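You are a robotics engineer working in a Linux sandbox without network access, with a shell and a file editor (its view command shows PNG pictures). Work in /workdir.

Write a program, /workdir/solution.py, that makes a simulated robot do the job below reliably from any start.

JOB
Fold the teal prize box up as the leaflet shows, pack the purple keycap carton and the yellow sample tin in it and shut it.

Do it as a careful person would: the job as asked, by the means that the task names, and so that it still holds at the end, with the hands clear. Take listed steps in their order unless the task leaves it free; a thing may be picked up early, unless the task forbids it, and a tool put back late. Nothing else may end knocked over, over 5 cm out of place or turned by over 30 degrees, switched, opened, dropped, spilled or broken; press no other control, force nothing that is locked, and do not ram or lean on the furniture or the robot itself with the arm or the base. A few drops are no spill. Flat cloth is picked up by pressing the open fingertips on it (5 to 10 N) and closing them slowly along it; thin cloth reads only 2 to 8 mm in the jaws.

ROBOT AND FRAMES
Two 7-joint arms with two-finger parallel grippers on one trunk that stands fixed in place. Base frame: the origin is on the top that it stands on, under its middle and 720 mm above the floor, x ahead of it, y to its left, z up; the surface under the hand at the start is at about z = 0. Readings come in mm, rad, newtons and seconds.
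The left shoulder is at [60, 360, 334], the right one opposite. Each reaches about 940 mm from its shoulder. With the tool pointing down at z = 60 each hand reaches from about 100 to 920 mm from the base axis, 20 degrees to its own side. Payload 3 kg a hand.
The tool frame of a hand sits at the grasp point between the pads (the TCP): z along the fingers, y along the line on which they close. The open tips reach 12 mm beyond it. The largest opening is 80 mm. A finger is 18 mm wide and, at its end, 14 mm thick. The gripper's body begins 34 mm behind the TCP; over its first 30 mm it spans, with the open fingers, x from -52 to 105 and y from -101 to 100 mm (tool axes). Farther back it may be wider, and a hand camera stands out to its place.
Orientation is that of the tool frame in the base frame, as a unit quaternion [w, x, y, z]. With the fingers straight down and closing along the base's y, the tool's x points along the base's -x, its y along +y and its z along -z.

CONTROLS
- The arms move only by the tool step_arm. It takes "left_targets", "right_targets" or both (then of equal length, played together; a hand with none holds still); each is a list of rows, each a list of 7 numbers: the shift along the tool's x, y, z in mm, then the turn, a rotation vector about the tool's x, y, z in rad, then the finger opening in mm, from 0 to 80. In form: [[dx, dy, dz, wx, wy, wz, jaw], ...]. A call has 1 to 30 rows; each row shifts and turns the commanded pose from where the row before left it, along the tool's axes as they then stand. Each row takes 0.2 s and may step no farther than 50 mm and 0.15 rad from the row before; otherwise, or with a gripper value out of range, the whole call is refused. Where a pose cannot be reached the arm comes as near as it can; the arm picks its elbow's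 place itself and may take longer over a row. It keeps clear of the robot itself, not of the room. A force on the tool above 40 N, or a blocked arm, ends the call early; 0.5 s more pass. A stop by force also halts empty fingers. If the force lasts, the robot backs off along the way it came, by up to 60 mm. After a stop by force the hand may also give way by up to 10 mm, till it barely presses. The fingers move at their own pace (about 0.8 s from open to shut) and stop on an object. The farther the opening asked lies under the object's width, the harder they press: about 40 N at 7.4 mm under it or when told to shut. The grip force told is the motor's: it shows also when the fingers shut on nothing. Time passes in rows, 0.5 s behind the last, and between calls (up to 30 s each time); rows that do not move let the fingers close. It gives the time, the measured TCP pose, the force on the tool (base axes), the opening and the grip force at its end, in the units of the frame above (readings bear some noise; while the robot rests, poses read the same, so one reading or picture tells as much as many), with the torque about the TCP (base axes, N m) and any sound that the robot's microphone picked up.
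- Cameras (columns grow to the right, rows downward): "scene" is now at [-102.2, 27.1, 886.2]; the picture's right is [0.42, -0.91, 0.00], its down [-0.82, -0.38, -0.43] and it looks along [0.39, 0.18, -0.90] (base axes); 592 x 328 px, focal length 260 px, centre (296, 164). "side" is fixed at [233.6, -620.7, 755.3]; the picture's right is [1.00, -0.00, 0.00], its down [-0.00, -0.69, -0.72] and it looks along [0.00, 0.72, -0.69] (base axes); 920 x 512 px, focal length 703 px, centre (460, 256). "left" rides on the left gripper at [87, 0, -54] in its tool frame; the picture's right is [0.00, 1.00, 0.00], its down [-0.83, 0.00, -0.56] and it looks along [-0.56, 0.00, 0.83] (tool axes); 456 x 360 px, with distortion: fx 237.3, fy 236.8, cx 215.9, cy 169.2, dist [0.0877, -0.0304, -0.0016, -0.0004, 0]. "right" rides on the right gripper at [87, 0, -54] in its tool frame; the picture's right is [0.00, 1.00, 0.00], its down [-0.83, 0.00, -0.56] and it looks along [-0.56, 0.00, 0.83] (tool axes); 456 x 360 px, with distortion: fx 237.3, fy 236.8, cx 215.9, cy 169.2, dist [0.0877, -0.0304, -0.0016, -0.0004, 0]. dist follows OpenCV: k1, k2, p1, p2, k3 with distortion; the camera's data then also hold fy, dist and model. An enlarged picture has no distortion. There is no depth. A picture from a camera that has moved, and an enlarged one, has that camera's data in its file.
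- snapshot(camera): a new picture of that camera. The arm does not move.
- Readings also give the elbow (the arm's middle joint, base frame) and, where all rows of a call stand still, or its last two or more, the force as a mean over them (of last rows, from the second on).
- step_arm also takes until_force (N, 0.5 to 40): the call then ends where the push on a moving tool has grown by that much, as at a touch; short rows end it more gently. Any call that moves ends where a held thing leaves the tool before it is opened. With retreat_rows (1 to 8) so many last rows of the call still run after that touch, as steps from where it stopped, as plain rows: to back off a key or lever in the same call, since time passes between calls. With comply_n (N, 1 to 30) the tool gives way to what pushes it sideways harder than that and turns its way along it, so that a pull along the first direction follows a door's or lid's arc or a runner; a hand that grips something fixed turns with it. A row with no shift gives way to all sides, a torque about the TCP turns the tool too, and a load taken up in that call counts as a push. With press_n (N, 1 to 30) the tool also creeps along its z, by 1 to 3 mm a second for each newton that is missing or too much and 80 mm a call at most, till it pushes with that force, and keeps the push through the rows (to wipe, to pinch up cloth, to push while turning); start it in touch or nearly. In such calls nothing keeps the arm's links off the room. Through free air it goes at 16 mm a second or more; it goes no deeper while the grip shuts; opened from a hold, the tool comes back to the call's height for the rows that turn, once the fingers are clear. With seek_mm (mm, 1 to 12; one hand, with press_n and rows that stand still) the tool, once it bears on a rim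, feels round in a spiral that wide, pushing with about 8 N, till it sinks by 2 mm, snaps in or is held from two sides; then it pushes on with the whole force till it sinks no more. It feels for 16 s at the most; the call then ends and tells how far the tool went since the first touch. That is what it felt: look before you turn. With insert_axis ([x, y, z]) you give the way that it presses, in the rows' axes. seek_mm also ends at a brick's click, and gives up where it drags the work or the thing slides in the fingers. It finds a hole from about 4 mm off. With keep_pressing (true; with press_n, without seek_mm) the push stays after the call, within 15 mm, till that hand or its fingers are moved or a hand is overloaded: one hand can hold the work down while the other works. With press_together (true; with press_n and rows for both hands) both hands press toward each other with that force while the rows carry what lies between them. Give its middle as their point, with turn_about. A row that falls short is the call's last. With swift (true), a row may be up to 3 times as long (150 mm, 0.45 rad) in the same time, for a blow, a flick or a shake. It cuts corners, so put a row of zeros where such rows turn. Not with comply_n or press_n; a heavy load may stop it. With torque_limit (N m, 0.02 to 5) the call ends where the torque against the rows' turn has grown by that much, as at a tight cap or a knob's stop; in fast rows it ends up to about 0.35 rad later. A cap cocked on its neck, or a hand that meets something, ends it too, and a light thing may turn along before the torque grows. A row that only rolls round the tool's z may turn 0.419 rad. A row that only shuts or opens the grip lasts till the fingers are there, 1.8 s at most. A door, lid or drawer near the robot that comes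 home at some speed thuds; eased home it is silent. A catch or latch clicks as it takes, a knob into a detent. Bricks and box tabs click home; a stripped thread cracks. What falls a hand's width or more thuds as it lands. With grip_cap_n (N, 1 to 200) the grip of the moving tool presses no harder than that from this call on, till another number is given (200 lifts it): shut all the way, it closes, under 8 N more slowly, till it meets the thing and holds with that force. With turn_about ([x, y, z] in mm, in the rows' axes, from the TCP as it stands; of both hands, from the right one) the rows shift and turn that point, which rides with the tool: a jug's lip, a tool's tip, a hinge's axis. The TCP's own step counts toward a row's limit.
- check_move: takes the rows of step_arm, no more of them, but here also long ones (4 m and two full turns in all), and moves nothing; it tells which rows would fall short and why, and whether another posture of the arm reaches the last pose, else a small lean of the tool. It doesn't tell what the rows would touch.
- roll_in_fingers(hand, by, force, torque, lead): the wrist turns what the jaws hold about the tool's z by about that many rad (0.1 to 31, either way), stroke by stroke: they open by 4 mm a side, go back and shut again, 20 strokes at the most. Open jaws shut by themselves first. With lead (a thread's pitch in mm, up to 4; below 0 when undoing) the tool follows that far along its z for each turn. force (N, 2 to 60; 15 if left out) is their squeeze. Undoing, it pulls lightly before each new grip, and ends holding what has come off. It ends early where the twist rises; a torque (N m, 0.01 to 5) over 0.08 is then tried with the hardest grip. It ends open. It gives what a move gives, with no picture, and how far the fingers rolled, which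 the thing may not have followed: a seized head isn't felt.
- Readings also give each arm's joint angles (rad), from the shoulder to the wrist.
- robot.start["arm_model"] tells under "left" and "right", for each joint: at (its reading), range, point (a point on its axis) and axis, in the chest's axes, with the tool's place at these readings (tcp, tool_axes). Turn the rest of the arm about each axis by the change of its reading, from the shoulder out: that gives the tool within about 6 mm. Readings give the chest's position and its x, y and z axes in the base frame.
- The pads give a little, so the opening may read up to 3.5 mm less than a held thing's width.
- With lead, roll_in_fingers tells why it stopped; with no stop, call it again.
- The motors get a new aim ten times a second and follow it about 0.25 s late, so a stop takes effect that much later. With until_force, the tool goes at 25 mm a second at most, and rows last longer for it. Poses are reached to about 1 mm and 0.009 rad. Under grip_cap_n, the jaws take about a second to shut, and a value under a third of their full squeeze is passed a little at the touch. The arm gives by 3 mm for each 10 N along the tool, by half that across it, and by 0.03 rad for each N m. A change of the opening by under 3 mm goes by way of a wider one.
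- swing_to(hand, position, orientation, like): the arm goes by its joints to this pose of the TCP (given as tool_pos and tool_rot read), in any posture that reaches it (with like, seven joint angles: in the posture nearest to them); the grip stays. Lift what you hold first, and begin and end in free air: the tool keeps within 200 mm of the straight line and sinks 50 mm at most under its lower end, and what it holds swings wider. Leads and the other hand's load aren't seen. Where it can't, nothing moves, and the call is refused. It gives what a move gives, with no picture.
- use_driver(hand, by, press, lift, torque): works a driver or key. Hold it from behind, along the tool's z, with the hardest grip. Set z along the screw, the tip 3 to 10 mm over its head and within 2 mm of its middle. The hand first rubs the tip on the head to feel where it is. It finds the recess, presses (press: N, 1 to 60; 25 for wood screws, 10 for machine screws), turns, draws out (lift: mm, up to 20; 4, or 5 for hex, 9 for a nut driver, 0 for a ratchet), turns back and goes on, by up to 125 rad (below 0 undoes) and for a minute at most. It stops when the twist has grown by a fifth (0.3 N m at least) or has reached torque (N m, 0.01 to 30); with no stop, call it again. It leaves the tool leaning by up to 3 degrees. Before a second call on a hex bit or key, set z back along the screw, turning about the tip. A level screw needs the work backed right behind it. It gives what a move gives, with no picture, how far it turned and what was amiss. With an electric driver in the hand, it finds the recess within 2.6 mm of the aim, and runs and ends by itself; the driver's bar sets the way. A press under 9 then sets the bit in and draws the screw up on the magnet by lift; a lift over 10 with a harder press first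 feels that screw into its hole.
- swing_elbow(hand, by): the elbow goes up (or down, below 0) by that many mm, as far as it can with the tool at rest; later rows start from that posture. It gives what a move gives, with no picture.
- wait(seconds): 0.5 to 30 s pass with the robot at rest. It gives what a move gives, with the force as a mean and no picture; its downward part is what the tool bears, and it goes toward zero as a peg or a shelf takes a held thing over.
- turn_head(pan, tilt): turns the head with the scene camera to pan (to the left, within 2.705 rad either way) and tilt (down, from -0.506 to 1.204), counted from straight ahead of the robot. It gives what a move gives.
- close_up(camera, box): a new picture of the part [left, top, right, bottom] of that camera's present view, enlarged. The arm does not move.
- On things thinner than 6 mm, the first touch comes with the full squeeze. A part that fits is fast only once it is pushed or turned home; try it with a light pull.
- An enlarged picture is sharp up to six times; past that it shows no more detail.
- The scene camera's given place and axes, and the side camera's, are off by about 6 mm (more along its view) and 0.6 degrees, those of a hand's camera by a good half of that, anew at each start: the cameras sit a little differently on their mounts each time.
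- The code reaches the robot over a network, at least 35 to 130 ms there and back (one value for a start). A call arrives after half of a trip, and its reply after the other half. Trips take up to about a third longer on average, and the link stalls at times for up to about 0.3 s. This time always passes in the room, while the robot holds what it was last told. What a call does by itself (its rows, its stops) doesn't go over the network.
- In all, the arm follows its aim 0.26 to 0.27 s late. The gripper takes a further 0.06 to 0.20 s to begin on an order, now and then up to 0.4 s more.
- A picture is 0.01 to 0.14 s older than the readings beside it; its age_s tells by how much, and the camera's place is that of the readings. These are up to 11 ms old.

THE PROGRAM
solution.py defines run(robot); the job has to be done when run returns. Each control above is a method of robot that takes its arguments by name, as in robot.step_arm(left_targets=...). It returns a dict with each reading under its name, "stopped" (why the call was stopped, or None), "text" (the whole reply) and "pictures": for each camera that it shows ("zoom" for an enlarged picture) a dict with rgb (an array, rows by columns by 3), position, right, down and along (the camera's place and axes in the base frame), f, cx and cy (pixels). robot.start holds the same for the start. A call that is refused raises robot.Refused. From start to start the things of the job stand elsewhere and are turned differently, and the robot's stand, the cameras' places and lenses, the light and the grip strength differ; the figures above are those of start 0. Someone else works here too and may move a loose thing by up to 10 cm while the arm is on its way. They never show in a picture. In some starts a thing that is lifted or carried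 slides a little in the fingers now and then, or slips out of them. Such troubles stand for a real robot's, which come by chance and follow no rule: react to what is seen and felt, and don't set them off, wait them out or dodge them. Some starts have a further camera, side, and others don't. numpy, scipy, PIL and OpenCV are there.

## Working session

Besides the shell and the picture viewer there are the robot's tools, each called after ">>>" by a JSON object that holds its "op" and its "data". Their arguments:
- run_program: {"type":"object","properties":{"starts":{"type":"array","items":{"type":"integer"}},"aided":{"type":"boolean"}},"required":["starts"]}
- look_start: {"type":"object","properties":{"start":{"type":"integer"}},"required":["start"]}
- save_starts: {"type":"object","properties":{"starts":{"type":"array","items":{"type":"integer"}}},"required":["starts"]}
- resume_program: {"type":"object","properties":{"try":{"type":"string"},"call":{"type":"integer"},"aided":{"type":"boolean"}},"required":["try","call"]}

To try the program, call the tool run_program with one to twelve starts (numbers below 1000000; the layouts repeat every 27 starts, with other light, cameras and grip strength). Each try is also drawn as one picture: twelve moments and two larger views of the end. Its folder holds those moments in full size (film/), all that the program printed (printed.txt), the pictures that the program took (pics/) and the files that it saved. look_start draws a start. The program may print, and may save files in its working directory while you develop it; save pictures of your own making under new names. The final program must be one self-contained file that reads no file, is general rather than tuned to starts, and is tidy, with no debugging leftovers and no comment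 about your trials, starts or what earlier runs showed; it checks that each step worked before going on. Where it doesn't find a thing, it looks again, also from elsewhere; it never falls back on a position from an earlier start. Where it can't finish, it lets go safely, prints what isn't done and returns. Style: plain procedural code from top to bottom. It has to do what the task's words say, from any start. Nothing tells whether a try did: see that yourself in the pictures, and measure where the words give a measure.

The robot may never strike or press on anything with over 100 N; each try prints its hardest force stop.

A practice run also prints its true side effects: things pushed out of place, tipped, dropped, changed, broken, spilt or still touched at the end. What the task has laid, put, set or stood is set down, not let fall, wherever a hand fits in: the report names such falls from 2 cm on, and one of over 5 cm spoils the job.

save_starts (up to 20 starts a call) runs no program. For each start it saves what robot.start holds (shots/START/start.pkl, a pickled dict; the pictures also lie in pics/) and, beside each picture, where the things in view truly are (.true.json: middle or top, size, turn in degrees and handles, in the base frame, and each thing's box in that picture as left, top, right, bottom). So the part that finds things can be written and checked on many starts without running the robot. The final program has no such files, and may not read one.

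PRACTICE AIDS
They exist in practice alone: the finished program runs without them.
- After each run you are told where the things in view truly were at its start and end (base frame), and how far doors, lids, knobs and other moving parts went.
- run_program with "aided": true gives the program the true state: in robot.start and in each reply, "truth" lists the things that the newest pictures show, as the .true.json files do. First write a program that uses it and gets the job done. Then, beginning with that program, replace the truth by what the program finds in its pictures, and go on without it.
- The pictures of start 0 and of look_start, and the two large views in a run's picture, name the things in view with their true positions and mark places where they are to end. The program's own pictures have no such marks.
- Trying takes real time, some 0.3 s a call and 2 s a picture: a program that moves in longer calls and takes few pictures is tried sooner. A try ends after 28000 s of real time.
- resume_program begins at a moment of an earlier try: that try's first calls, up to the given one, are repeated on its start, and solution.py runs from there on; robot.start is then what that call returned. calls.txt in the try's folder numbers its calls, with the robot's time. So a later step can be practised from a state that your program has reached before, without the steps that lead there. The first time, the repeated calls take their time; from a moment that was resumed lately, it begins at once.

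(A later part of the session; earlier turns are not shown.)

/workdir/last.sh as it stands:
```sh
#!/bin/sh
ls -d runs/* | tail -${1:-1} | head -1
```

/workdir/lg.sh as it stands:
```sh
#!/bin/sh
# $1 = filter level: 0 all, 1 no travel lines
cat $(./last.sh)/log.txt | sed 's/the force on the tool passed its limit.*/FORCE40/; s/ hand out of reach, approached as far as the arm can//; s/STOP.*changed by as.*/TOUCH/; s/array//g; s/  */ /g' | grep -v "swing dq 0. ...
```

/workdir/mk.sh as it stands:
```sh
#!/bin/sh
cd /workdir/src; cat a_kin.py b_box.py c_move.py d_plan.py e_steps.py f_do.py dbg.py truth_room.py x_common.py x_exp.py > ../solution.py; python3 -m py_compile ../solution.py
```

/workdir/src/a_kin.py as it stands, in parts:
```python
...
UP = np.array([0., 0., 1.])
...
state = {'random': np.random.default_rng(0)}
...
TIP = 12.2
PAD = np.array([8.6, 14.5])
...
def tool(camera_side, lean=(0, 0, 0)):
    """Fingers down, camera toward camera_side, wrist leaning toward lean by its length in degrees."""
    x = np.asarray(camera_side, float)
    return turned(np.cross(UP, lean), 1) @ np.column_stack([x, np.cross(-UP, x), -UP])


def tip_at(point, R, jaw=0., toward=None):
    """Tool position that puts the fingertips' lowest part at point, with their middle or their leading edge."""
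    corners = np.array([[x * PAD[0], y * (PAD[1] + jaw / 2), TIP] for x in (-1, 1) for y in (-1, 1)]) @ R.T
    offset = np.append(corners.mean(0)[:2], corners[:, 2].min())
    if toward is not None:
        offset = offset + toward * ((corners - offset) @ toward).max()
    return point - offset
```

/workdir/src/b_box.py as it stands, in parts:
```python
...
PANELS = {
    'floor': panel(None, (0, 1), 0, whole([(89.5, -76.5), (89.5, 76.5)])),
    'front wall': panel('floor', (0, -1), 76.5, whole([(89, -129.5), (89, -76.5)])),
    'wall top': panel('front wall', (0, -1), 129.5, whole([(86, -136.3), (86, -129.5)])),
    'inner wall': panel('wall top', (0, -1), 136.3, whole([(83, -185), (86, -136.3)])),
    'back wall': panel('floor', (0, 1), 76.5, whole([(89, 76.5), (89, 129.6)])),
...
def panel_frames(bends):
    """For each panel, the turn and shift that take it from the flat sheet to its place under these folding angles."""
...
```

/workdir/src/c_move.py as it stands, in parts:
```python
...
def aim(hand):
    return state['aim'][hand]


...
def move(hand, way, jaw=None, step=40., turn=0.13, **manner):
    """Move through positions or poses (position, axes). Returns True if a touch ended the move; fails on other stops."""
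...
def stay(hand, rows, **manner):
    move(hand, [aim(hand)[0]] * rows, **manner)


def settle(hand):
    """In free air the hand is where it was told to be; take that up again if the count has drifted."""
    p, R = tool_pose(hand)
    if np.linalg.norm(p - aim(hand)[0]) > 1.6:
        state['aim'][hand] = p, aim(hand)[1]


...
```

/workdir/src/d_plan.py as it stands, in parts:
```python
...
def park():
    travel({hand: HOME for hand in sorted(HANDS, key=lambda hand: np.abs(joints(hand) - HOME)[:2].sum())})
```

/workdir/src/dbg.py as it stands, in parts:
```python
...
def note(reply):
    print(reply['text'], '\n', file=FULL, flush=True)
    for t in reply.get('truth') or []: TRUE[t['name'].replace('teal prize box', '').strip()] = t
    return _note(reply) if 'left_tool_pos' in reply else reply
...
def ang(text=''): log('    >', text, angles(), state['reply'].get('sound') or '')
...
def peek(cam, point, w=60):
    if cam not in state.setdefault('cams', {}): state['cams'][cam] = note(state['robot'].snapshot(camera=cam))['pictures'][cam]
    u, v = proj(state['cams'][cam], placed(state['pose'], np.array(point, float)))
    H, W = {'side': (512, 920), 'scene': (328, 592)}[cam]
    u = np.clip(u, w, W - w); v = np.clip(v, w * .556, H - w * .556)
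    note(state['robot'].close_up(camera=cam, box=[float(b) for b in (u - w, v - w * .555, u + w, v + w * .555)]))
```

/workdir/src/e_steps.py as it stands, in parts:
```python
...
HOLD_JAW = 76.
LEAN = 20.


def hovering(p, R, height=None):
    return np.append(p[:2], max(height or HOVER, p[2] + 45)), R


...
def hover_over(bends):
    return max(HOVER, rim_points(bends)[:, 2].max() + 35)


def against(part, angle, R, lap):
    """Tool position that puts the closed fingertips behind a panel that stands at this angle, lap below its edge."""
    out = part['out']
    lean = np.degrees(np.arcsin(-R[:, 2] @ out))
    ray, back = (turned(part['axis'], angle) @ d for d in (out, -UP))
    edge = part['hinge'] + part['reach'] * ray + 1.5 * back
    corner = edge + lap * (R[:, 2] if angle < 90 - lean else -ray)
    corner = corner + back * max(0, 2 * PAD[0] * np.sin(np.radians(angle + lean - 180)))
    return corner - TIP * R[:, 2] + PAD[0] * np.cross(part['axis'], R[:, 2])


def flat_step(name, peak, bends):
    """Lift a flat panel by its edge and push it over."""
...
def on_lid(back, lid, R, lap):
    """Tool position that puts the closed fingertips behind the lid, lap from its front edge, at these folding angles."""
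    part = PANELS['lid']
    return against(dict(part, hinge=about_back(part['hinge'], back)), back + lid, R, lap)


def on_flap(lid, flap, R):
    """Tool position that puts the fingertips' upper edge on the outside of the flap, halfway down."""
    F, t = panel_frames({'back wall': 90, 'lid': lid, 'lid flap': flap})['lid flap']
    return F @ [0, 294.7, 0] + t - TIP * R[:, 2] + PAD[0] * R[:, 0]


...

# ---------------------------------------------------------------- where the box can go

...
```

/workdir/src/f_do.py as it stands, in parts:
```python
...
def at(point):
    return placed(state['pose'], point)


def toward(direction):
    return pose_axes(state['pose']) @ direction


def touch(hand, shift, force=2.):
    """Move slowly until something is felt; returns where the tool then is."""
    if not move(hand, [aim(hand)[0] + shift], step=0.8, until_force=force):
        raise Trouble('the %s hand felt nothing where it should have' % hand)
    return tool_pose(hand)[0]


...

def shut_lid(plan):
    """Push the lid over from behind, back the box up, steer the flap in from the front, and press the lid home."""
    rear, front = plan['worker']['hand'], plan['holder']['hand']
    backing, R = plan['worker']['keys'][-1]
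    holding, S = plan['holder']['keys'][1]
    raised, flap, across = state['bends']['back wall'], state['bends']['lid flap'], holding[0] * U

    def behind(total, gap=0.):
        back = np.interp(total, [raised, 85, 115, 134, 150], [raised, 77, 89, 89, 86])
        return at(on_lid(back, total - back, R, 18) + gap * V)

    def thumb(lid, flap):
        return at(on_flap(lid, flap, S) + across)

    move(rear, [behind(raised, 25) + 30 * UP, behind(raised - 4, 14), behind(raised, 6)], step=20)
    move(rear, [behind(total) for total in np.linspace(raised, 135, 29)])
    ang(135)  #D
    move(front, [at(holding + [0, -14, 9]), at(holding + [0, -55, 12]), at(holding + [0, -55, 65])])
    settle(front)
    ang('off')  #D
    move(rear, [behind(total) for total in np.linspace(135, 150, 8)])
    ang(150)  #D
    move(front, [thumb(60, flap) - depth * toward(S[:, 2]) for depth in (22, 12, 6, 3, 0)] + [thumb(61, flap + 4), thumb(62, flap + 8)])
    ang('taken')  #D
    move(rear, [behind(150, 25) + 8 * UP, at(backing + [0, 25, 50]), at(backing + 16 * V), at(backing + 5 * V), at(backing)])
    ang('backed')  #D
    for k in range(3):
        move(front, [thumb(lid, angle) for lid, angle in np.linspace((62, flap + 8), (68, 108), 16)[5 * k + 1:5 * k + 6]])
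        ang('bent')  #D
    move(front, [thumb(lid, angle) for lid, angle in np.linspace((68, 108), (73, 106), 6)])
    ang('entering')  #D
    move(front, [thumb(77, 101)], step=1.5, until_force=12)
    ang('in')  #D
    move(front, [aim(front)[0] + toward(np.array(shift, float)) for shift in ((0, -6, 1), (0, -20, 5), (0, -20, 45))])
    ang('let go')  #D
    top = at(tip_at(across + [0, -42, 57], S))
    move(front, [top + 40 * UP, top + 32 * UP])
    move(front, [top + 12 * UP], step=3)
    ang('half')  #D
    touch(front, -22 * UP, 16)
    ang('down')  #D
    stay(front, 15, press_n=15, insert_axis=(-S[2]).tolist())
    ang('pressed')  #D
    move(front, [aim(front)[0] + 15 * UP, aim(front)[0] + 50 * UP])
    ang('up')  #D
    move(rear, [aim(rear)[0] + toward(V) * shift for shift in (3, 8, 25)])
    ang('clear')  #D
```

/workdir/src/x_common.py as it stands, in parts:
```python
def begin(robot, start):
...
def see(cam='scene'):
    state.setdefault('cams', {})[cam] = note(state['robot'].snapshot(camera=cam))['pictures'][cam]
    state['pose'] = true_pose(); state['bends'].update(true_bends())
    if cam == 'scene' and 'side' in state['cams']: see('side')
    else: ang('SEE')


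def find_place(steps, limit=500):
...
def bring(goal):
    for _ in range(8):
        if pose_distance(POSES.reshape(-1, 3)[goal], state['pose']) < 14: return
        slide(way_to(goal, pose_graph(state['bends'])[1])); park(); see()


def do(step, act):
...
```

View /workdir/tmp/a.png

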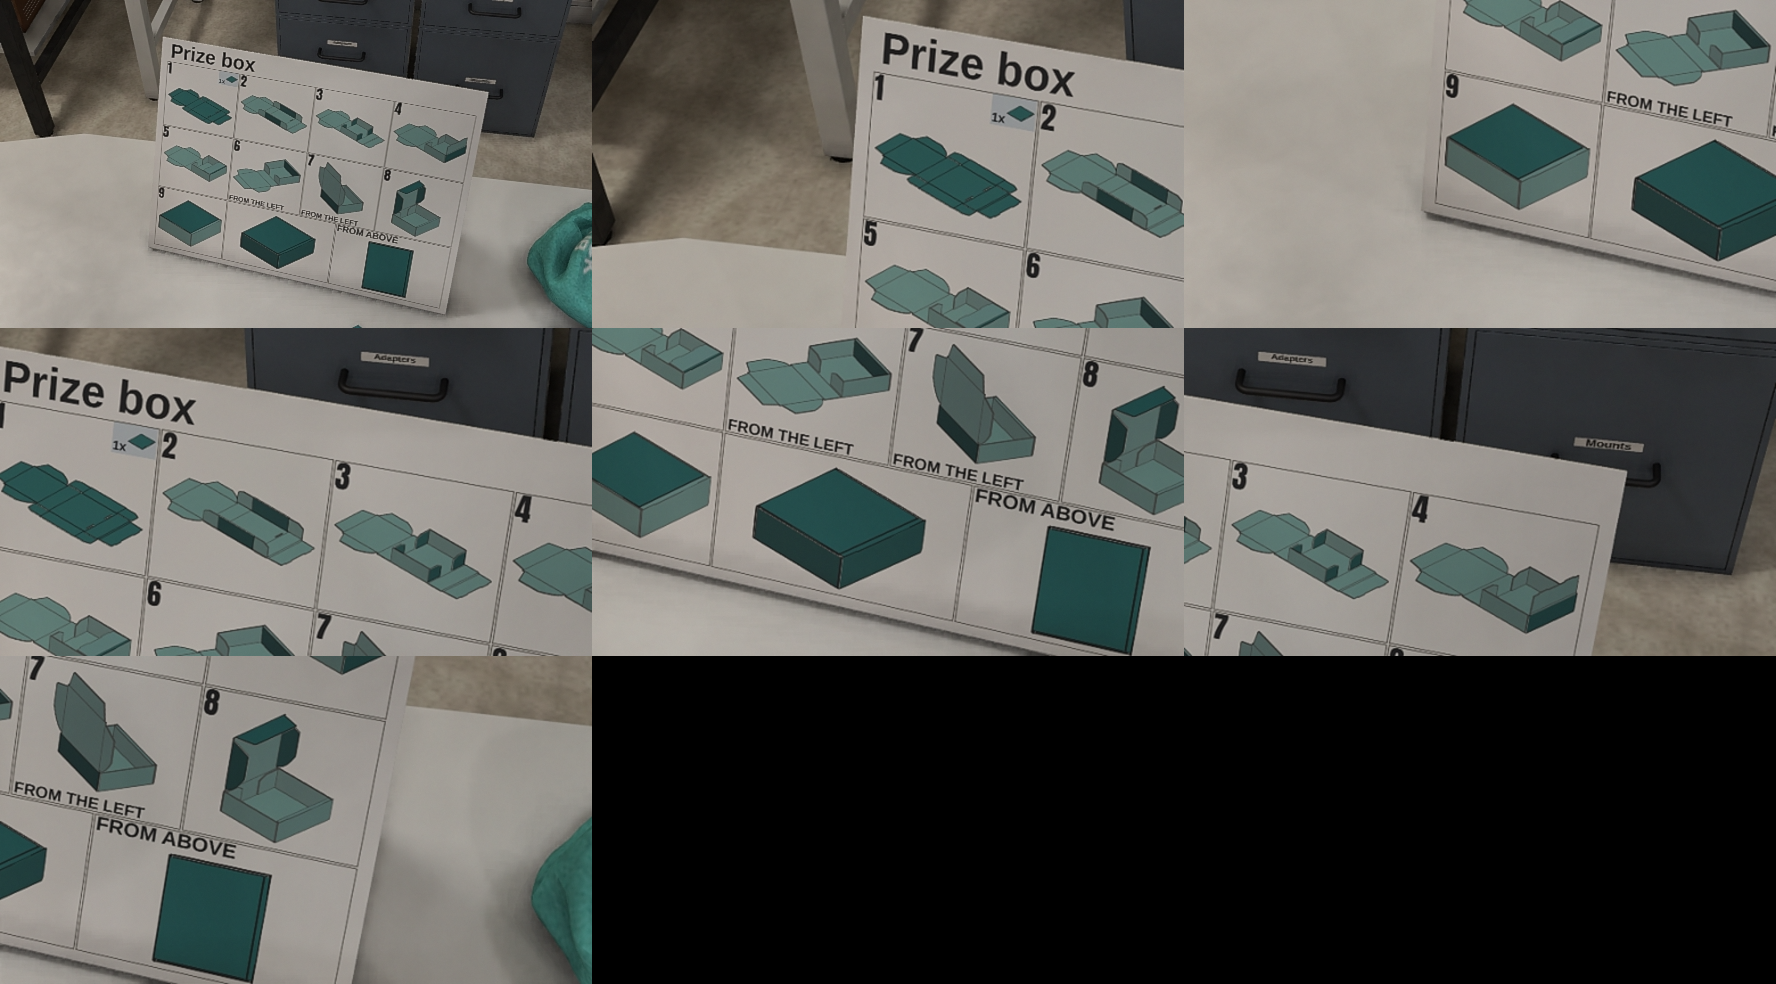

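```bash
cd /workdir && for r in 047 048 049 050 051; do echo == $r; grep -E ">|click" runs/${r}_start23/log.txt | sed -E 's/(FW|IW|WT|LFE|RFE)=[-0-9]+ //g' | tail -14 | cut -c1-150; done
```

```text
== 047
    > SEE  @[[179, -39, 2], -40, 0] 
    > pinched BW=23 LBE=83 LLW=93 LS=90 L=-1 LF=97 RBE=84 RLW=92 RS=89 @[[179, -39, 2], -40, 0] 
    > let go BW=23 LBE=83 LLW=93 LS=90 L=-1 LF=97 RBE=84 RLW=92 RS=89 @[[401, 40, 2], -10, 0] 
    > SEE BW=23 LBE=83 LLW=93 LS=90 L=-1 LF=97 RBE=84 RLW=92 RS=89 @[[401, 40, 2], -10, 0] 
    > SEE BW=23 LBE=83 LLW=93 LS=90 L=-1 LF=97 RBE=84 RLW=92 RS=89 @[[401, 40, 2], -10, 0] 
    > pinched BW=23 LBE=83 LLW=93 LS=90 L=-1 LF=97 RBE=84 RLW=92 RS=89 @[[400, 41, 2], -10, 0] 
    > 85 BW=76 LBE=89 LLW=93 LS=90 L=6 LF=97 RBE=89 RLW=92 RS=90 @[[401, 39, 2], -10, 0] 
    > 115 BW=90 LBE=90 LLW=93 LS=90 L=19 LF=97 RBE=90 RLW=92 RS=90 @[[400, 39, 2], -10, 0] 
    > 135 BW=90 LBE=90 LLW=93 LS=90 L=40 LF=97 RBE=90 RLW=92 RS=90 @[[401, 38, 2], -9, 0] 
    > free BW=90 LBE=90 LLW=93 LS=90 L=40 LF=97 RBE=90 RLW=92 RS=90 @[[400, 36, 2], -8, 0] 
    > 150 BW=90 LBE=90 LLW=93 LS=89 L=56 LF=97 RBE=90 RLW=92 RS=90 @[[398, 30, 2], -9, 0] 
    > 160 BW=90 LBE=90 LLW=93 LS=89 L=67 LF=97 RBE=90 RLW=92 RS=90 @[[397, 29, 1], -10, 0] 
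    > 165 BW=90 LBE=90 LLW=93 LS=89 L=71 LF=97 RBE=90 RLW=92 RS=90 @[[397, 28, 2], -10, 0] 
    > 170 BW=90 LBE=90 LLW=93 LS=89 L=72 LF=97 RBE=90 RLW=92 RS=90 @[[397, 27, 1], -10, 0] 
== 048
    > 136 BW=76 LBE=89 LLW=93 LS=89 L=14 LF=97 RBE=89 RLW=92 RS=90 @[[385, -55, 2], -10, 0] 
    > 146 BW=68 LBE=88 LLW=93 LS=89 L=31 LF=97 RBE=88 RLW=92 RS=90 @[[384, -58, 2], -10, 0] 
    > 154 BW=75 LBE=88 LLW=93 LS=89 L=30 LF=97 RBE=89 RLW=92 RS=90 @[[384, -58, 2], -10, 0] 
    > down BW=78 LBE=89 LLW=93 LS=89 L=27 LF=97 RBE=89 RLW=92 RS=90 @[[384, -58, 2], -10, 0] 
    > down BW=79 LBE=89 LLW=93 LS=89 L=27 LF=97 RBE=89 RLW=92 RS=90 @[[384, -59, 2], -10, 0] 
    > down BW=81 LBE=89 LLW=93 LS=89 L=26 LF=97 RBE=89 RLW=92 RS=90 @[[383, -62, 2], -10, 0] 
    > down BW=81 LBE=89 LLW=93 LS=89 L=26 LF=97 RBE=89 RLW=92 RS=90 @[[382, -67, 2], -10, 0] 
    > down BW=81 LBE=89 LLW=93 LS=89 L=26 LF=97 RBE=89 RLW=92 RS=90 @[[381, -73, 2], -10, 0] 
    > down BW=82 LBE=89 LLW=93 LS=89 L=26 LF=97 RBE=89 RLW=92 RS=90 @[[379, -77, 2], -10, 0] 
    > down BW=82 LBE=89 LLW=93 LS=89 L=25 LF=97 RBE=89 RLW=92 RS=90 @[[379, -78, 2], -10, 0] 
    > pressed BW=87 LBE=89 LLW=93 LS=89 L=23 LF=99 RBE=89 RLW=92 RS=90 @[[379, -79, 2], -10, 0] 
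    > up BW=80 LBE=89 LLW=93 LS=89 L=23 LF=98 RBE=89 RLW=92 RS=90 @[[375, -84, 2], -7, 0] 
    > SEE BW=39 LBE=88 LLW=93 LS=89 L=16 LF=97 RBE=86 RLW=92 RS=90 @[[377, -83, 2], -7, 0] 
    > SEE BW=39 LBE=88 LLW=93 LS=89 L=16 LF=97 RBE=86 RLW=92 RS=90 @[[377, -83, 2], -7, 0] 
== 049
    > SEE LF=97 @[[401, 40, 2], -10, 0] 
    > 85 BW=78 LBE=89 LLW=93 LS=89 L=7 LF=97 RBE=89 RLW=92 RS=89 @[[402, 40, 2], -10, 0] 
    > 118 BW=90 LBE=90 LLW=93 LS=89 L=26 LF=97 RBE=90 RLW=92 RS=89 @[[402, 40, 2], -10, 0] 
    > 136 BW=90 LBE=90 LLW=93 LS=89 L=45 LF=97 RBE=90 RLW=92 RS=89 @[[402, 40, 2], -10, 0] 
    > 154 BW=90 LBE=90 LLW=93 LS=89 L=63 LF=97 RBE=90 RLW=92 RS=89 @[[402, 40, 2], -10, 0] 
    > 158 BW=90 LBE=90 LLW=93 LS=89 L=64 LF=96 RBE=90 RLW=92 RS=89 @[[402, 40, 2], -10, 0] 
    > free BW=90 LBE=90 LLW=93 LS=89 L=64 LF=43 RBE=90 RLW=92 RS=89 @[[401, 40, 1], -10, 0] 
    > 174 BW=90 LBE=90 LLW=93 LS=89 L=84 LF=45 RBE=90 RLW=92 RS=89 @[[401, 38, 2], -10, 0] 
    > 178 BW=90 LBE=90 LLW=93 LS=89 L=87 LF=26 RBE=90 RLW=92 RS=89 @[[401, 38, 2], -10, 0] 
    > 182 BW=90 LBE=90 LLW=93 LS=89 L=88 LF=12 RBE=90 RLW=92 RS=89 @[[401, 38, 2], -10, 0] 
    > pressed BW=90 LBE=90 LLW=93 LS=89 L=88 LF=1 RBE=90 RLW=92 RS=89 @[[401, 37, 2], -10, 0] 
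    > up BW=88 LBE=90 LLW=93 LS=89 L=77 LF=31 RBE=90 RLW=92 RS=89 @[[401, 37, 2], -10, 0] 
    > SEE BW=51 LBE=87 LLW=93 LS=89 L=52 LF=31 RBE=87 RLW=92 RS=89 @[[401, 36, 2], -10, 0] 
    > SEE BW=51 LBE=87 LLW=93 LS=89 L=52 LF=31 RBE=87 RLW=92 RS=89 @[[401, 36, 2], -10, 0] 
== 050
    > 85 BW=78 LBE=89 LLW=93 LS=89 L=7 LF=97 RBE=89 RLW=92 RS=89 @[[401, 40, 2], -10, 0] 
    > 118 BW=90 LBE=90 LLW=93 LS=89 L=26 LF=97 RBE=90 RLW=92 RS=89 @[[402, 40, 2], -10, 0] 
    > 136 BW=90 LBE=90 LLW=93 LS=89 L=44 LF=97 RBE=90 RLW=92 RS=89 @[[402, 40, 2], -10, 0] 
    > 145 BW=90 LBE=90 LLW=93 LS=89 L=52 LF=97 RBE=90 RLW=92 RS=89 @[[402, 40, 2], -10, 0] 
    > 154 BW=90 LBE=90 LLW=93 LS=89 L=61 LF=97 RBE=90 RLW=92 RS=89 @[[402, 40, 2], -10, 0] 
    > 158 BW=90 LBE=90 LLW=93 LS=89 L=65 LF=97 RBE=90 RLW=92 RS=89 @[[402, 40, 2], -10, 0] 
    > 162 BW=90 LBE=90 LLW=93 LS=89 L=69 LF=97 RBE=90 RLW=92 RS=89 @[[402, 40, 2], -10, 0] 
    > 166 BW=90 LBE=90 LLW=93 LS=89 L=72 LF=97 RBE=90 RLW=92 RS=89 @[[402, 40, 2], -10, 0] 
    > free BW=90 LBE=90 LLW=93 LS=89 L=72 LF=97 RBE=90 RLW=92 RS=89 @[[401, 40, 2], -10, 0] 
    > 174 BW=90 LBE=90 LLW=93 LS=89 L=72 LF=97 RBE=90 RLW=92 RS=89 @[[401, 38, 2], -10, 0] 
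    > pressed BW=89 LBE=90 LLW=93 LS=89 L=73 LF=95 RBE=90 RLW=92 RS=89 @[[401, 38, 2], -10, 0] 
    > up BW=87 LBE=89 LLW=93 LS=89 L=60 LF=96 RBE=89 RLW=92 RS=89 @[[401, 36, 2], -10, 0] 
    > SEE BW=47 LBE=86 LLW=93 LS=89 L=40 LF=96 RBE=86 RLW=92 RS=89 @[[401, 35, 2], -10, 0] 
    > SEE BW=47 LBE=86 LLW=93 LS=89 L=40 LF=96 RBE=86 RLW=92 RS=89 @[[401, 35, 2], -10, 0] 
== 051
    > SEE LF=97 @[[401, 40, 2], -10, 0] 
    > SEE LF=97 @[[401, 40, 2], -10, 0] 
    > 154 BW=90 LBE=90 LLW=93 LS=89 L=64 LF=97 RBE=90 RLW=92 RS=89 @[[402, 40, 2], -10, 0] 
    > True BW=90 LBE=90 LLW=93 LS=89 L=72 LF=97 RBE=90 RLW=92 RS=89 @[[402, 40, 2], -10, 0] 
    > thumb BW=90 LBE=90 LLW=93 LS=89 L=72 LF=96 RBE=90 RLW=92 RS=89 @[[402, 40, 2], -10, 0] 
    > thumbed BW=90 LBE=90 LLW=93 LS=89 L=76 LF=107 RBE=90 RLW=92 RS=89 @[[402, 43, 2], -10, 0] 
    > free BW=90 LBE=90 LLW=93 LS=89 L=80 LF=97 RBE=90 RLW=92 RS=89 @[[402, 43, 2], -10, 0] 
    > down BW=90 LBE=90 LLW=93 LS=90 L=92 LF=97 RBE=90 RLW=92 RS=90 @[[402, 42, 2], -10, 0] 
    > pressed BW=90 LBE=90 LLW=93 LS=90 L=92 LF=97 RBE=90 RLW=92 RS=90 @[[402, 42, 1], -10, 0] 
    > up BW=90 LBE=90 LLW=93 LS=90 L=90 LF=97 RBE=90 RLW=92 RS=90 @[[402, 42, 2], -10, 0] 
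    > up BW=88 LBE=90 LLW=93 LS=90 L=85 LF=97 RBE=90 RLW=92 RS=90 @[[402, 42, 2], -10, 0] 
    > up BW=87 LBE=89 LLW=93 LS=90 L=81 LF=97 RBE=89 RLW=92 RS=90 @[[402, 42, 2], -10, 0] 
    > SEE BW=50 LBE=87 LLW=93 LS=90 L=54 LF=97 RBE=87 RLW=92 RS=90 @[[402, 41, 2], -10, 0] 
    > SEE BW=50 LBE=87 LLW=93 LS=90 L=54 LF=97 RBE=87 RLW=92 RS=90 @[[402, 41, 2], -10, 0] 
```

```bash
cd /workdir && python3 - <<'E'
import re
s=open('src/e_steps.py').read()
s=s.replace("""    corner = corner + back * max(0, 2 * PAD[0] * np.sin(np.radians(angle + lean - 180)))
    return corner - TIP * R[:, 2] + PAD[0] * np.cross(part['axis'], R[:, 2])
""","""    half = PAD[::-1] @ np.abs(part['axis'] @ R[:, :2])
    corner = corner + back * max(0, 2 * half * np.sin(np.radians(angle + lean - 180)))
    return corner - TIP * R[:, 2] + half * np.cross(part['axis'], R[:, 2])
""")
a=s.index("def on_flap("); b=s.index("# ---------------------------------------------------------------- where the box can go")
s=s[:a]+'''def astride_lid(lid, R):
    """Tool position with one open finger behind the back wall and the other on the lid, which stands at this angle."""
    across = np.cross(R[:, 2], U) * np.sign(np.cross(R[:, 2], U)[2])
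    middle = (78 + SLIP) * V + LID_JAW / 2 * across * V
    edges = middle + np.outer([LID_JAW / 2, LID_JAW / 2 + PAD[1]], across)
    heights = 54.6 + (76.5 - edges[:, 1]) / np.tan(np.radians(lid)) + 1.5 / np.sin(np.radians(lid))
    return middle + UP * (heights - edges[:, 2]).max() - TIP * R[:, 2]


def on_flap(lid, flap, R, down):
    """Tool position that puts the fingertips' upper edge on the outside of the flap, this far down from its crease."""
    F, t = panel_frames({'back wall': 90, 'lid': lid, 'lid flap': flap})['lid flap']
    return F @ [0, 272.7 + down, 0] + t - TIP * R[:, 2] + PAD[0] * R[:, 0] + SLIP * V


def lid_step(bends):
    """One hand holds the front wall down and then steers the flap, while the other pushes the lid over."""
    workers, holders = [], []
    for facing in (U, -U):
        R = tool(facing, 36 * V)
        keys = [(on_lid(back, lid, R, 10), R) for back, lid in ((bends['back wall'], 0), (89, 25))]
        workers.append({'keys': [hovering(keys[0][0] + 25 * V, R, hover_over(bends)), *keys, (astride_lid(92, R), R)],
                        'spot': np.zeros(3)})
    R = tool(-V, -36 * V)
    for u in (0, 22, -22):
        p = tip_at(np.array([u, -66, 55.]), R, 56, V)
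        holders.append({'keys': [hovering(p, R), (p, R), (on_flap(60, 55, R, 28) + u * U, R)], 'spot': np.zeros(3), 'arc': [],
                        'jaw': 56, 'press': 14, 'cost': abs(u) / 10})
    return {'holder': holders, 'worker': workers}


'''+s[b:]
s=s.replace("LEAN = 20.\n","LEAN = 20.\nLID_JAW = 56.\nSLIP = 4.\n")
open('src/e_steps.py','w').write(s)
s=open('src/f_do.py').read()
a=s.index("def shut_lid(")
s=s[:a]+'''def shut_lid(plan):
    """Push the lid over from behind, back the box up, steer the flap in from the front, and press the lid home."""
    rear, front = plan['worker']['hand'], plan['holder']['hand']
    R = plan['worker']['keys'][-1][1]
    holding, S = plan['holder']['keys'][1]
    raised, flap, across = state['bends']['back wall'], state['bends']['lid flap'], holding[0] * U

    def behind(total, gap=0.):
        back = np.interp(total, [raised, 85, 115], [raised, 77, 89])
        return at(on_lid(back, total - back, R, np.interp(total, [60, 100], [10, 30])) + gap * V)

    def thumb(lid, flap, down):
        return at(on_flap(lid, flap, S, down) + across)

    def lid_to(angle):
        move(rear, [at(astride_lid(angle, R))], step=2.5)
        ang('lid %d' % angle)  #D

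    move(rear, [behind(raised, 25) + 30 * UP, behind(raised - 4, 14), behind(raised, 6)], step=20)
    move(rear, [behind(total) for total in np.linspace(raised, 120, 25)])
    ang(120)  #D
    move(rear, [at(astride_lid(36, R))], LID_JAW, step=8)
    ang(36)  #D
    lid_to(46)
    move(front, [at(holding + [0, -14, 9]), at(holding + [0, -55, 12]), at(holding + [0, -55, 65])])
    settle(front)
    ang('off')  #D
    lid_to(63)
    move(front, [thumb(63, flap - 4, 26) - depth * toward(S[:, 2]) for depth in (22, 12, 6, 0)])
    for k in range(3):
        move(front, [thumb(63, angle, 26) for angle in np.linspace(flap, 104, 15)[5 * k:5 * k + 5]])
        ang('bent')  #D
    for lid, angle, down in ((67, 107, 32), (71, 106, 28), (75, 103, 22)):
        move(front, [thumb(lid - 4, angle, down)], step=3)
        ang('thumb')  #D
        lid_to(lid)
    move(front, [aim(front)[0] + toward(np.array(shift, float)) for shift in ((0, -4, 0), (0, -9, 1), (0, -25, 5), (0, -25, 45))])
    ang('let go')  #D
    lid_to(82)
    lid_to(88)
    top = at(tip_at(across + [0, -42, 57], S))
    move(front, [top + 40 * UP, top + 32 * UP])
    move(front, [top + 12 * UP], step=3)
    ang('half')  #D
    touch(front, -22 * UP, 12)
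    ang('down')  #D
    stay(front, 15, press_n=15, insert_axis=(-S[2]).tolist())
    ang('pressed')  #D
    move(front, [aim(front)[0] + 15 * UP, aim(front)[0] + 50 * UP])
    ang('up')  #D
    move(rear, [aim(rear)[0] + 5 * UP] * 4)
    ang('lifted')  #D
    move(rear, [aim(rear)[0] + toward(V) * shift + UP * shift for shift in (3, 8, 25)])
    ang('clear')  #D
'''
open('src/f_do.py','w').write(s)
E
./mk.sh && cat tmp/t5.py | head -40; cat feas.py
```

```text
import sys; exec(open('/workdir/feas.py').read().split("if __name__")[0])
b={n:90 for n in PANELS if any(w in n for w in('side','ear','front wall','top','inner'))}
S=[('back',back_step(b),dict(b))]; b['back wall']=36
S.append(('Rw',flat_step('right lid wing',168,b),dict(b))); b['right lid wing']=100
S.append(('Lw',flat_step('left lid wing',168,b),dict(b))); b['left lid wing']=100
S.append(('fl',flat_step('lid flap',170,b),dict(b))); b['lid flap']=55
S.append(('lid',lid_step(b),dict(b)))
for n,s,_ in S: print(n,len(s['worker']),[(o['spot'][:2].round().tolist(),o['keys'][1][1][:,0].round(1).tolist()) for o in s.get('holder',[])])
for s in map(int,sys.argv[1:]):
    load(s); print('start',s)
    for n,st,b in S[-1:]:
        eff,bef,room=pose_graph(b)
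        I=np.nonzero((room>8)&np.isfinite(eff))[0]; P=POSES.reshape(-1,3)
        J=np.random.default_rng(0).permutation(I)[:400]
        sc=np.array([r[0] for r in assignments(st,P[J])])
        print(f'  {n:6} free {len(I):5} ok {(sc>0).mean():.2f} good {(sc>12).mean():.2f} best {sc.max():4.0f}', 'here %.0f'%assignments(st,np.array([[378,40,1.06]]))[0][0])
import sys,json,time
exec(''.join(open('src/'+f).read() for f in ['a_kin.py','b_box.py','c_move.py','d_plan.py','e_steps.py','truth_room.py']))
np.set_printoptions(precision=1,suppress=True,linewidth=200)
def load(s):
    th={}
    for c in ['scene','side','left','right']:
        for t in json.load(open(f'shots/{s}/pics/000_{c}.true.json'))['things']: th[t['name']]=t
    map_room(*true_room(th,FAMILY[s])); b=th['teal prize box']
    state['pose']=np.array([*b['centre'][:2],np.radians(b['yaw'])]); return th
def steps():
    b={}; out=[]
    def add(n,st): out.append((n,st,dict(b)))
    add('fw',flat_step('front wall',50,b))
    add('Rs',flat_step('right side',132,b)); add('Ls',flat_step('left side',132,b))
    add('Rw0',flat_step('right lid wing',170,b)); add('Lw0',flat_step('left lid wing',170,b)); add('fl0',flat_step('lid flap',170,b))
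    b['front wall']=20; b['right side']=76; add('Ls2',flat_step('left side',132,b)); b['left side']=76
    for n in ('right front ear','left front ear','right back ear','left back ear'): add(n[0]+n.split()[1][0]+'e',ear_step(n,b)); b[n]=85
    add('front',front_step(b)); b.update({n:90 for n in PANELS if any(w in n for w in('side','ear','front wall','top','inner'))})
    add('Rw',flat_step('right lid wing',170,b)); b['right lid wing']=100; add('Lw',flat_step('left lid wing',170,b)); b['left lid wing']=100
    add('fl',flat_step('lid flap',170,b))
    return out
if __name__=='__main__':
  ST=steps(); print([(n,len(s['holder']),len(s['worker'])) for n,s,b in ST])
  for s in map(int,sys.argv[1:]):
    t=time.time(); load(s); print('start',s,state['pose'],'room %.1fs'%(time.time()-t))
    for n,st,b in ST:
        t=time.time(); here=assignments(st,state['pose'][None])[0]; t1=time.time()
        eff,bef,room=pose_graph(b); t2=time.time()
        I=np.nonzero((room>8)&np.isfinite(eff))[0]; P=POSES.reshape(-1,3)
        J=np.random.default_rng(0).permutation(I)[:400]
        res=assignments(st,P[J]); sc=np.array([r[0] for r in res]); rm=np.array([r[1]['room'] if r[1] else -9 for r in res])
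        k=np.argmax(sc-eff[J]/60) if len(J) else 0
        print(f'  {n:6} here {here[0]:4.0f} free {len(I):5} ok {(rm>2).mean():.2f} good {(rm>14).mean():.2f} best {sc[k]:4.0f} room {rm[k]:3.0f} eff {eff[J][k]:4.0f}',P[J][k]*[1,1,57.3],'t %.1f %.1f %.1f'%(t1-t,t2-t1,time.time()-t2))
```

```bash
cd /workdir && sed -i "s/b\['back wall'\]=36/b['back wall']=22/" tmp/t5.py && python3 tmp/t5.py 23 4 0 | tail -6
```

```text
start 23
  lid    free  5211 ok 0.10 good 0.07 best   22 here -99
start 4
  lid    free  3784 ok 0.09 good 0.06 best   22 here -99
start 0
  lid    free  1352 ok 0.07 good 0.06 best   22 here -99
```

>>> {"op": "resume_program", "data": {"try": "046_start23", "call": 614, "aided": true}}

```text
start 23: the program crashed; ended at 1281 s after 17 calls; force stops 0; side effects: prize box lid is still touched; picture: runs/053_start23/film.png
truly, at the start (base frame, mm): teal prize box middle [121.0, 161.0, 2.0], turned -83.0 degrees; purple keycap carton middle [94.0, 625.0, 16.0], turned -34.0 degrees; teal prize box inside top [122.0, 161.0, 3.0], turned -83.0 degrees; yellow sample tin middle [162.0, 579.0, 16.0], turned -34.0 degrees; prizes board middle [121.0, 593.0, 4.0], turned -34.0 degrees; leaflet middle [648.0, 267.0, 133.0], turned -90.0 degrees; teal prize box right lid wing middle [336.0, 80.0, 2.0], turned to 0.0 degrees (shut 90.0, open 0.0); teal prize box lid flap middle [413.0, 195.0, 2.0], turned to -0.0 degrees (shut 90.0, open 0.0); orange t-shirt middle [358.0, 668.0, 28.0]; teal t-shirt middle [606.0, -289.0, 28.0]; teal prize box lid middle [321.0, 184.0, 2.0], turned to -0.0 degrees (shut 90.0, open 0.0); folded purple t-shirt middle [370.0, -281.0, 31.0], turned -89.0 degrees; teal prize box right back ear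 middle [236.0, 57.0, 2.0], turned to 0.0 degrees (shut 90.0, open 0.0); folded purple t-shirt middle [364.0, -276.0, 10.0], turned -91.0 degrees
truly, at the end (base frame, mm): teal prize box middle [183.0, -33.0, 31.0], turned -40.0 degrees; purple keycap carton middle [94.0, 625.0, 16.0], turned -34.0 degrees; teal prize box inside top [185.0, -32.0, 32.0], turned -40.0 degrees; yellow sample tin middle [162.0, 579.0, 16.0], turned -34.0 degrees; teal prize box back wall middle [246.0, 42.0, 1.0], turned to 22.4 degrees (shut 90.0, open 0.0); teal prize box lid flap middle [352.0, 170.0, 23.0], turned to 97.0 degrees (shut 90.0, open 0.0); teal prize box lid middle [308.0, 117.0, 1.0], turned to 0.2 degrees (shut 90.0, open 0.0); teal prize box right back ear middle [282.0, -10.0, 27.0], turned to 84.4 degrees (shut 90.0, open 0.0); teal prize box left back ear middle [189.0, 68.0, 26.0], turned to 83.3 degrees (shut 90.0, open 0.0); teal prize box right lid wing middle [375.0, 66.0, 22.0], turned to 92.1 degrees (shut 90.0, open 0.0); teal prize box left lid wing middle [246.0, 173.0, 22.0], turned to 93.3 degrees (shut 90.0, open 0.0); teal prize box right side middle [259.0, -83.0, 55.0], turned to 89.2 degrees (shut 90.0, open 0.0); teal prize box left side middle [121.0, 32.0, 55.0], turned to 89.5 degrees (shut 90.0, open 0.0); teal prize box inner wall middle [149.0, -75.0, 82.0], turned to 89.2 degrees (shut 90.0, open 0.0); teal prize box wall top middle [153.0, -70.0, 108.0], turned to 90.0 degrees (shut 90.0, open 0.0); teal prize box front wall middle [145.0, -80.0, 85.0], turned to 89.5 degrees (shut 90.0, open 0.0)
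truly, parts that move: teal prize box right lid wing turns from 90 (shut) to 0 (open) degrees: 0 at the start, 0 to 92.1 on the way, 92.1 at the end; teal prize box lid flap turns from 90 (shut) to 0 (open) degrees: -0 at the start, -0 to 97 on the way, 97 at the end; teal prize box lid turns from 90 (shut) to 0 (open) degrees: -0 at the start, -0.7 to 0.2 on the way, 0.2 at the end; teal prize box right back ear turns from 90 (shut) to 0 (open) degrees: 0 at the start, 0 to 84.4 on the way, 84.4 at the end; teal prize box left lid wing turns from 90 (shut) to 0 (open) degrees: 93.3 at the start, 93.3 to 93.3 on the way, 93.3 at the end; teal prize box back wall turns from 90 (shut) to 0 (open) degrees: 22.5 at the start, 22.3 to 22.5 on the way, 22.4 at the end; teal prize box left back ear turns from 90 (shut) to 0 (open) degrees: 83.3 at the start, 83.3 to 83.3 on the way, 83.3 at the end; teal prize box right side turns from 90 (shut) to 0 (open) degrees: 89.2 at the start, 89.2 to 89.2 on the way, 89.2 at the end
Traceback (most recent call last):
  File "solution.py", line 1286, in run
    do(flat_step('lid flap', 108, b), fold_flat)
    ~~^^^^^^^^^^^^^^^^^^^^^^^^^^^^^^^^^^^^^^^^^^
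  File "solution.py", line 1248, in do
    act(plan); leave_places(plan); state['pose'] = true_pose(); state['bends'].update(true_bends())
    ~~~^^^^^^
  File "solution.py", line 891, in fold_flat
    edge = feel_edge(hand, p, R, out)
  File "solution.py", line 881, in feel_edge
    felt = touch(hand, -13 * out)
  File "solution.py", line 825, in touch
    raise Trouble('the %s hand felt nothing where it should have' % hand)
<run_path>.Trouble: the left hand felt nothing where it should have
```

```bash
cd /workdir && cat > src/x_exp.py <<'E'


def run(robot):
    begin(robot, 23)
    state['bends'] = {n: 90 for n in PANELS if any(w in n for w in ('side', 'ear', 'front wall', 'top', 'inner'))} | {'back wall': 22, 'right lid wing': 92}
    see(); see('side')
    b = state['bends']
    do(flat_step('lid flap', 108, b), fold_flat)
    park(); see()
    if b.get('left lid wing', 0) < 60:
        do(flat_step('left lid wing', 168, b), fold_flat)
        park(); see()
    bring(find_place([lid_step(b)])); see()
    do(lid_step(b), shut_lid)
    park(); see()
    note(robot.wait(seconds=30)); see()
    peek('side', [0, 0, 30], 110); peek('scene', [0, 0, 30], 55)
E
./mk.sh
```

```text
(no output)
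```

>>> {"op": "resume_program", "data": {"try": "046_start23", "call": 579, "aided": true}}

```text
start 23: the program ran to its end; ended at 1467 s after 146 calls; force stops 0; side effects: none; picture: runs/054_start23/film.png
truly, at the start (base frame, mm): teal prize box middle [121.0, 161.0, 2.0], turned -83.0 degrees; purple keycap carton middle [94.0, 625.0, 16.0], turned -34.0 degrees; teal prize box inside top [122.0, 161.0, 3.0], turned -83.0 degrees; yellow sample tin middle [162.0, 579.0, 16.0], turned -34.0 degrees; prizes board middle [121.0, 593.0, 4.0], turned -34.0 degrees; leaflet middle [648.0, 267.0, 133.0], turned -90.0 degrees; teal prize box right lid wing middle [336.0, 80.0, 2.0], turned to 0.0 degrees (shut 90.0, open 0.0); teal prize box lid flap middle [413.0, 195.0, 2.0], turned to -0.0 degrees (shut 90.0, open 0.0); orange t-shirt middle [358.0, 668.0, 28.0]; teal t-shirt middle [606.0, -289.0, 28.0]; teal prize box lid middle [321.0, 184.0, 2.0], turned to -0.0 degrees (shut 90.0, open 0.0); folded purple t-shirt middle [370.0, -281.0, 31.0], turned -89.0 degrees; teal prize box right back ear middle [236.0, 57.0, 2.0], turned to 0.0 degrees (shut 90.0, open 0.0); folded purple t-shirt middle [364.0, -276.0, 10.0], turned -91.0 degrees
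truly, at the end (base frame, mm): teal prize box middle [401.0, 142.0, 2.0], turned -10.0 degrees; purple keycap carton middle [94.0, 625.0, 16.0], turned -34.0 degrees; teal prize box inside top [401.0, 143.0, 3.0], turned -10.0 degrees; yellow sample tin middle [162.0, 579.0, 16.0], turned -34.0 degrees; orange t-shirt middle [358.0, 668.0, 28.0]
truly, parts that move: teal prize box right lid wing turns from 90 (shut) to 0 (open) degrees: 0 at the start, 0 to 92.2 on the way, 91.4 at the end; teal prize box lid flap turns from 90 (shut) to 0 (open) degrees: -0 at the start, -53.5 to 107.8 on the way, -4.7 at the end; teal prize box lid turns from 90 (shut) to 0 (open) degrees: -0 at the start, -1.2 to 94 on the way, 56.8 at the end; teal prize box right back ear turns from 90 (shut) to 0 (open) degrees: 0 at the start, 0 to 90 on the way, 87 at the end; teal prize box left lid wing turns from 90 (shut) to 0 (open) degrees: 0.1 at the start, -0 to 161.7 on the way, 93.7 at the end; teal prize box back wall turns from 90 (shut) to 0 (open) degrees: 23 at the start, 22.7 to 90.5 on the way, 51.8 at the end; teal prize box left back ear turns from 90 (shut) to 0 (open) degrees: 83.3 at the start, 83.2 to 90 on the way, 87 at the end; teal prize box right side turns from 90 (shut) to 0 (open) degrees: 89.3 at the start, 89.2 to 89.6 on the way, 89.5 at the end
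```

```bash
cd /workdir && cat > l.sh <<'E'
#!/bin/sh
./lg.sh ${1:-1} ${2:-200} | sed -E 's/(FW|IW|WT|LBE|LFE|RBE|RFE|LS|RS)=(8[2-9]|9[0-2]) //g'
E
chmod +x l.sh; ./l.sh 0 | awk '/PLAN shut_lid/{f=1} f||/done|PLAN|TROUBLE/'
```

```text
PLAN fold_flat 21 {'holder': ('right', ([ 0. , 142.6, 0. ]), ([ 0., -1., 0.]), ([ 0., 0., -1.])), 'worker': ('left', ([ 0. , 330.6, 0. ]), ([0., 1., 0.]), ([ 0., 0., -1.]))}
 > done BW=23 LF=59 RLW=92 @[[180, -38, 31], -40, 23] 
PLAN fold_flat 21 {'holder': ('right', ([ 49. , 215.5, 0. ]), ([1., 0., 0.]), ([ 0., 0., -1.])), 'worker': ('left', ([-143.1, 215.5, 0. ]), ([-1., 0., 0.]), ([ 0., 0., -1.]))}
 > done BW=23 LLW=95 LF=59 RLW=92 @[[207, -38, 31], -70, 23] 
PLAN shut_lid 22 {'holder': ('right', ([0., 0., 0.]), ([ 0. , -0.8, -0.6]), ([ 0. , 0.6, -0.8])), 'worker': ('left', ([0., 0., 0.]), ([-1., 0., 0.]), ([ 0. , -0.6, -0.8]))}
 t1367 r [ -0.2 -79.6 115.3] e [-0.2 0.5 0.4] F [-0.1 0.1 0.8] j 55.9 
 t1368 l [ 0.2 295.3 155.4] e [0.2 0.1 0.3] F [-0.7 0.4 -0.1] j 0.0 
 t1369 r [ -0.5 -80.3 93. ] e [-0.5 -0.2 -0.9] F [ 0.2 -0.6 0.3] j 55.9 
 t1370 r [ -0.6 -79.6 73.7] e [-0.6 0.5 -0.2] F [ 0.8 0.3 -0.6] j 55.9 
 t1373 r [ 0.3 -80.3 67.8] e [ 0.3 -0.1 0. ] F [-0.1 -0.2 0.3] j 55.9 TOUCH
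 t1375 r [ 0.4 -79.8 67.5] e [0.4 0.3 0. ] F [-1.9 -1.2 15.8] j 55.9 
 t1377 l [ 0.3 276.6 71.3] e [ 0.3 0.5 -0. ] F [ 0.6 -0.1 0.1] j 0.0 
 t1383 l [ -1.4 40.6 154.9] e [-1.4 -0.5 0.3] F [0.3 0.9 0. ] j 0.0 
 > 120 BW=90 LLW=95 L=29 LF=60 RLW=92 @[[400, 141, 2], -10, 0] 
 t1385 l [ -0.5 66.1 113.3] e [-0.5 -0.4 0.3] F [-0.5 0.2 2.1] j 55.8 
 > 36 BW=90 LLW=95 L=36 LF=60 RLW=92 @[[400, 141, 2], -10, 0] 
 t1387 l [-0.4 66.2 92.9] e [-0.4 -0.3 1.6] F [-0.5 0.2 3.5] j 55.6 
 > lid 46 BW=90 LLW=95 L=45 LF=60 RLW=92 @[[400, 141, 2], -10, 0] 
 t1389 r [ 0.7 -137.4 127.8] e [ 0.7 -2.2 -7.1] F [-0.2 -0.2 1. ] j 55.9 
 > off BW=90 LLW=95 L=45 LF=60 RLW=92 @[[400, 141, 2], -10, 0] 
 t1391 l [-0.1 66.5 71.6] e [-0.1 -0. 1.6] F [0.4 0.1 3.4] j 56.0 
 > lid 63 BW=90 LLW=95 L=61 LF=59 RLW=92 @[[400, 141, 2], -10, 0] 
 t1392 r [ 0. -83.6 114.9] e [0. 1.3 1.3] F [ 0.6 -0.5 0.5] j 55.8 
 t1394 r [ -0.2 -79.1 109. ] e [-0.2 1.6 1.8] F [-1. -1.8 0.6] j 55.8 
 > bent BW=90 LLW=95 L=62 LF=81 RLW=92 @[[400, 140, 2], -10, 0] 
 t1396 r [ 0. -73.7 104.3] e [0. 1.4 1.9] F [ 0.3 -2.6 0.2] j 55.9 
 > bent BW=89 LLW=95 L=63 LF=94 RLW=92 @[[401, 141, 2], -10, 0] 
 t1397 r [ -0.2 -67.5 101.6] e [-0.2 1. 2.2] F [ 0.4 -2.9 1.8] j 55.9 
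 > bent BW=88 LLW=95 L=64 LF=108 RLW=92 @[[401, 141, 2], -10, 0] 
 t1398 r [ -0.2 -66.8 95.4] e [-0.2 1.3 2.3] F [ 0.9 -2.8 2.4] j 55.9 
 > thumb BW=86 LLW=95 L=69 LF=106 RLW=92 @[[401, 142, 2], -10, 0] 
 t1400 l [-0.3 67.2 69.7] e [-0.3 0.7 3.2] F [-0.5 3.6 4.8] j 56.2 
 > lid 67 BW=86 LLW=95 L=70 LF=106 RLW=92 @[[401, 142, 2], -10, 0] 
 t1401 r [ -0.8 -68.5 89.8] e [-0.8 1.8 2.1] F [-0.8 -2.5 1.1] j 55.9 
 > thumb BW=86 LLW=95 L=70 LF=106 RLW=92 @[[400, 142, 2], -10, 0] 
 t1402 l [-0. 67.4 66.1] e [-0. 0.9 2.8] F [-0.8 3.1 6.2] j 56.5 
 > lid 71 BW=86 LLW=94 L=74 LF=103 RLW=92 @[[401, 142, 2], -10, 0] 
 t1403 r [ -1. -71.7 85.7] e [-1. 1.1 1.4] F [ 0.9 -3.6 0.5] j 56.1 
 > thumb BW=86 LLW=94 L=75 LF=100 RLW=92 @[[401, 142, 2], -10, 0] 
 t1404 l [ 0.2 67.3 63.8] e [0.2 0.7 3.6] F [-1.6 2.4 7.9] j 56.7 
 > lid 75 BW=86 LLW=94 L=76 LF=99 RLW=92 @[[401, 142, 2], -10, 0] 
 t1405 r [ -0.1 -96.9 129.1] e [-0.1 0.8 -0.2] F [-0.8 -0. 0.7] j 55.8 
 > let go BW=87 LLW=94 L=77 LF=62 RLW=92 @[[401, 142, 2], -10, 0] 
 t1406 l [ 0.5 66.4 56.4] e [ 0.5 -0.1 1.3] F [-0.1 -0.3 3.3] j 56.1 
 > lid 82 BW=87 LLW=94 L=84 LF=59 RLW=92 @[[401, 142, 2], -10, 0] 
 t1408 l [ 0.7 66.5 53.5] e [0.7 0. 2.6] F [-0.2 -0.5 7. ] j 56.7 
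 > lid 88 BW=87 LLW=94 L=87 LF=45 RLW=92 @[[401, 142, 2], -10, 0] 
 t1409 r [ -0.5 -48.4 105.3] e [-0.5 0.7 1.4] F [-0.3 -0.4 0.2] j 55.8 
 t1411 r [ -0.4 -47.4 85.2] e [-0.4 1.8 1.3] F [-0.1 -0.6 -0.4] j 55.8 
 > half BW=87 LLW=94 L=87 LF=43 RLW=92 @[[401, 143, 2], -10, 0] 
 t1416 r [ -0.6 -49. 74.8] e [-0.6 0.1 0. ] F [-0.2 -0.3 4.3] j 55.7 TOUCH
 > down BW=88 LLW=94 L=91 LF=7 RLW=92 @[[401, 142, 2], -10, 0] 
 t1419 r [ -0.3 -48.6 66.9] e [-0.3 0.6 0. ] F [-1.5 -3.8 14.2] j 55.7 
 > pressed BW=88 LLW=94 L=94 LF=-54 RLW=91 @[[401, 143, 2], -10, 0] 
 t1420 r [ 1.4 -48.4 114.1] e [ 1.4 0.8 -2.8] F [-1. 0.3 0.7] j 55.8 
 > up BW=87 LLW=94 L=89 LF=-6 RLW=91 @[[401, 142, 2], -10, 0] 
 t1422 l [ 0.6 66.9 56.4] e [0.6 0.4 0.5] F [0.1 0.7 1.3] j 55.8 
 > lifted BW=87 LLW=94 L=84 LF=-6 RLW=91 @[[401, 142, 2], -10, 0] 
 t1423 l [ 0.3 93.1 81.3] e [0.3 1.6 0.4] F [0. 0.5 0.3] j 55.6 
 > clear BW=86 LLW=94 L=76 LF=-6 RLW=91 @[[401, 143, 2], -10, 0] 
 t1424 l [ 0.1 91.4 155.2] e [ 0.1 -0.1 0.1] F [0.2 0.2 0.1] j 55.6 
 t1425 r [ 0.5 -48.4 142.5] e [ 0.5 0.7 -4.4] F [ 0.7 -0.4 0.6] j 55.8 
 t1426 r [ -0.5 -49. 147. ] e [-0.5 0.1 0.1] F [-0.2 -1.1 -0.3] j 55.8 
 > SEE BW=52 LLW=94 L=57 LF=-5 RLW=91 @[[401, 142, 2], -10, 0] 
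 > SEE BW=52 LLW=94 L=57 LF=-5 RLW=91 @[[401, 142, 2], -10, 0] 
```

```bash
cd /workdir && grep -n snapshot runs/054_start23/calls.txt | tail -12 && python3 - <<'E'
s=open('src/f_do.py').read()
s=s.replace("((67, 107, 32), (71, 106, 28), (75, 103, 22)):","((67, 107, 32), (71, 106, 28), (76, 104, 26), (82, 100, 17)):")
s=s.replace("thumb(lid - 4, angle, down)","thumb(min(lid - 4, 76), angle, down)")
s=s.replace("""    lid_to(82)
    lid_to(88)
""","""    lid_to(87)
    lid_to(92)
""")
open('src/f_do.py','w').write(s)
E
cat > src/x_exp.py <<'E'


def run(robot):
    begin(robot, 23)
    state['bends'] = {n: 90 for n in PANELS if any(w in n for w in ('side', 'ear', 'front wall', 'top', 'inner'))} | {'back wall': 22, 'right lid wing': 92}
    see(); see('side')
    b = state['bends']
    do(lid_step(b), shut_lid)
    park(); see()
    note(robot.wait(seconds=30)); see()
    peek('side', [0, 0, 30], 110); peek('scene', [0, 0, 30], 55)
E
./mk.sh
```

```text
630:630 1278.0 s snapshot
631:631 1278.1 s snapshot
661:661 1336.8 s snapshot
662:662 1336.9 s snapshot
672:672 1357.3 s snapshot
673:673 1357.4 s snapshot
674:674 1357.5 s snapshot
675:675 1357.6 s snapshot
719:719 1435.4 s snapshot
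720:720 1435.5 s snapshot
722:722 1466.2 s snapshot
723:723 1466.3 s snapshot
```

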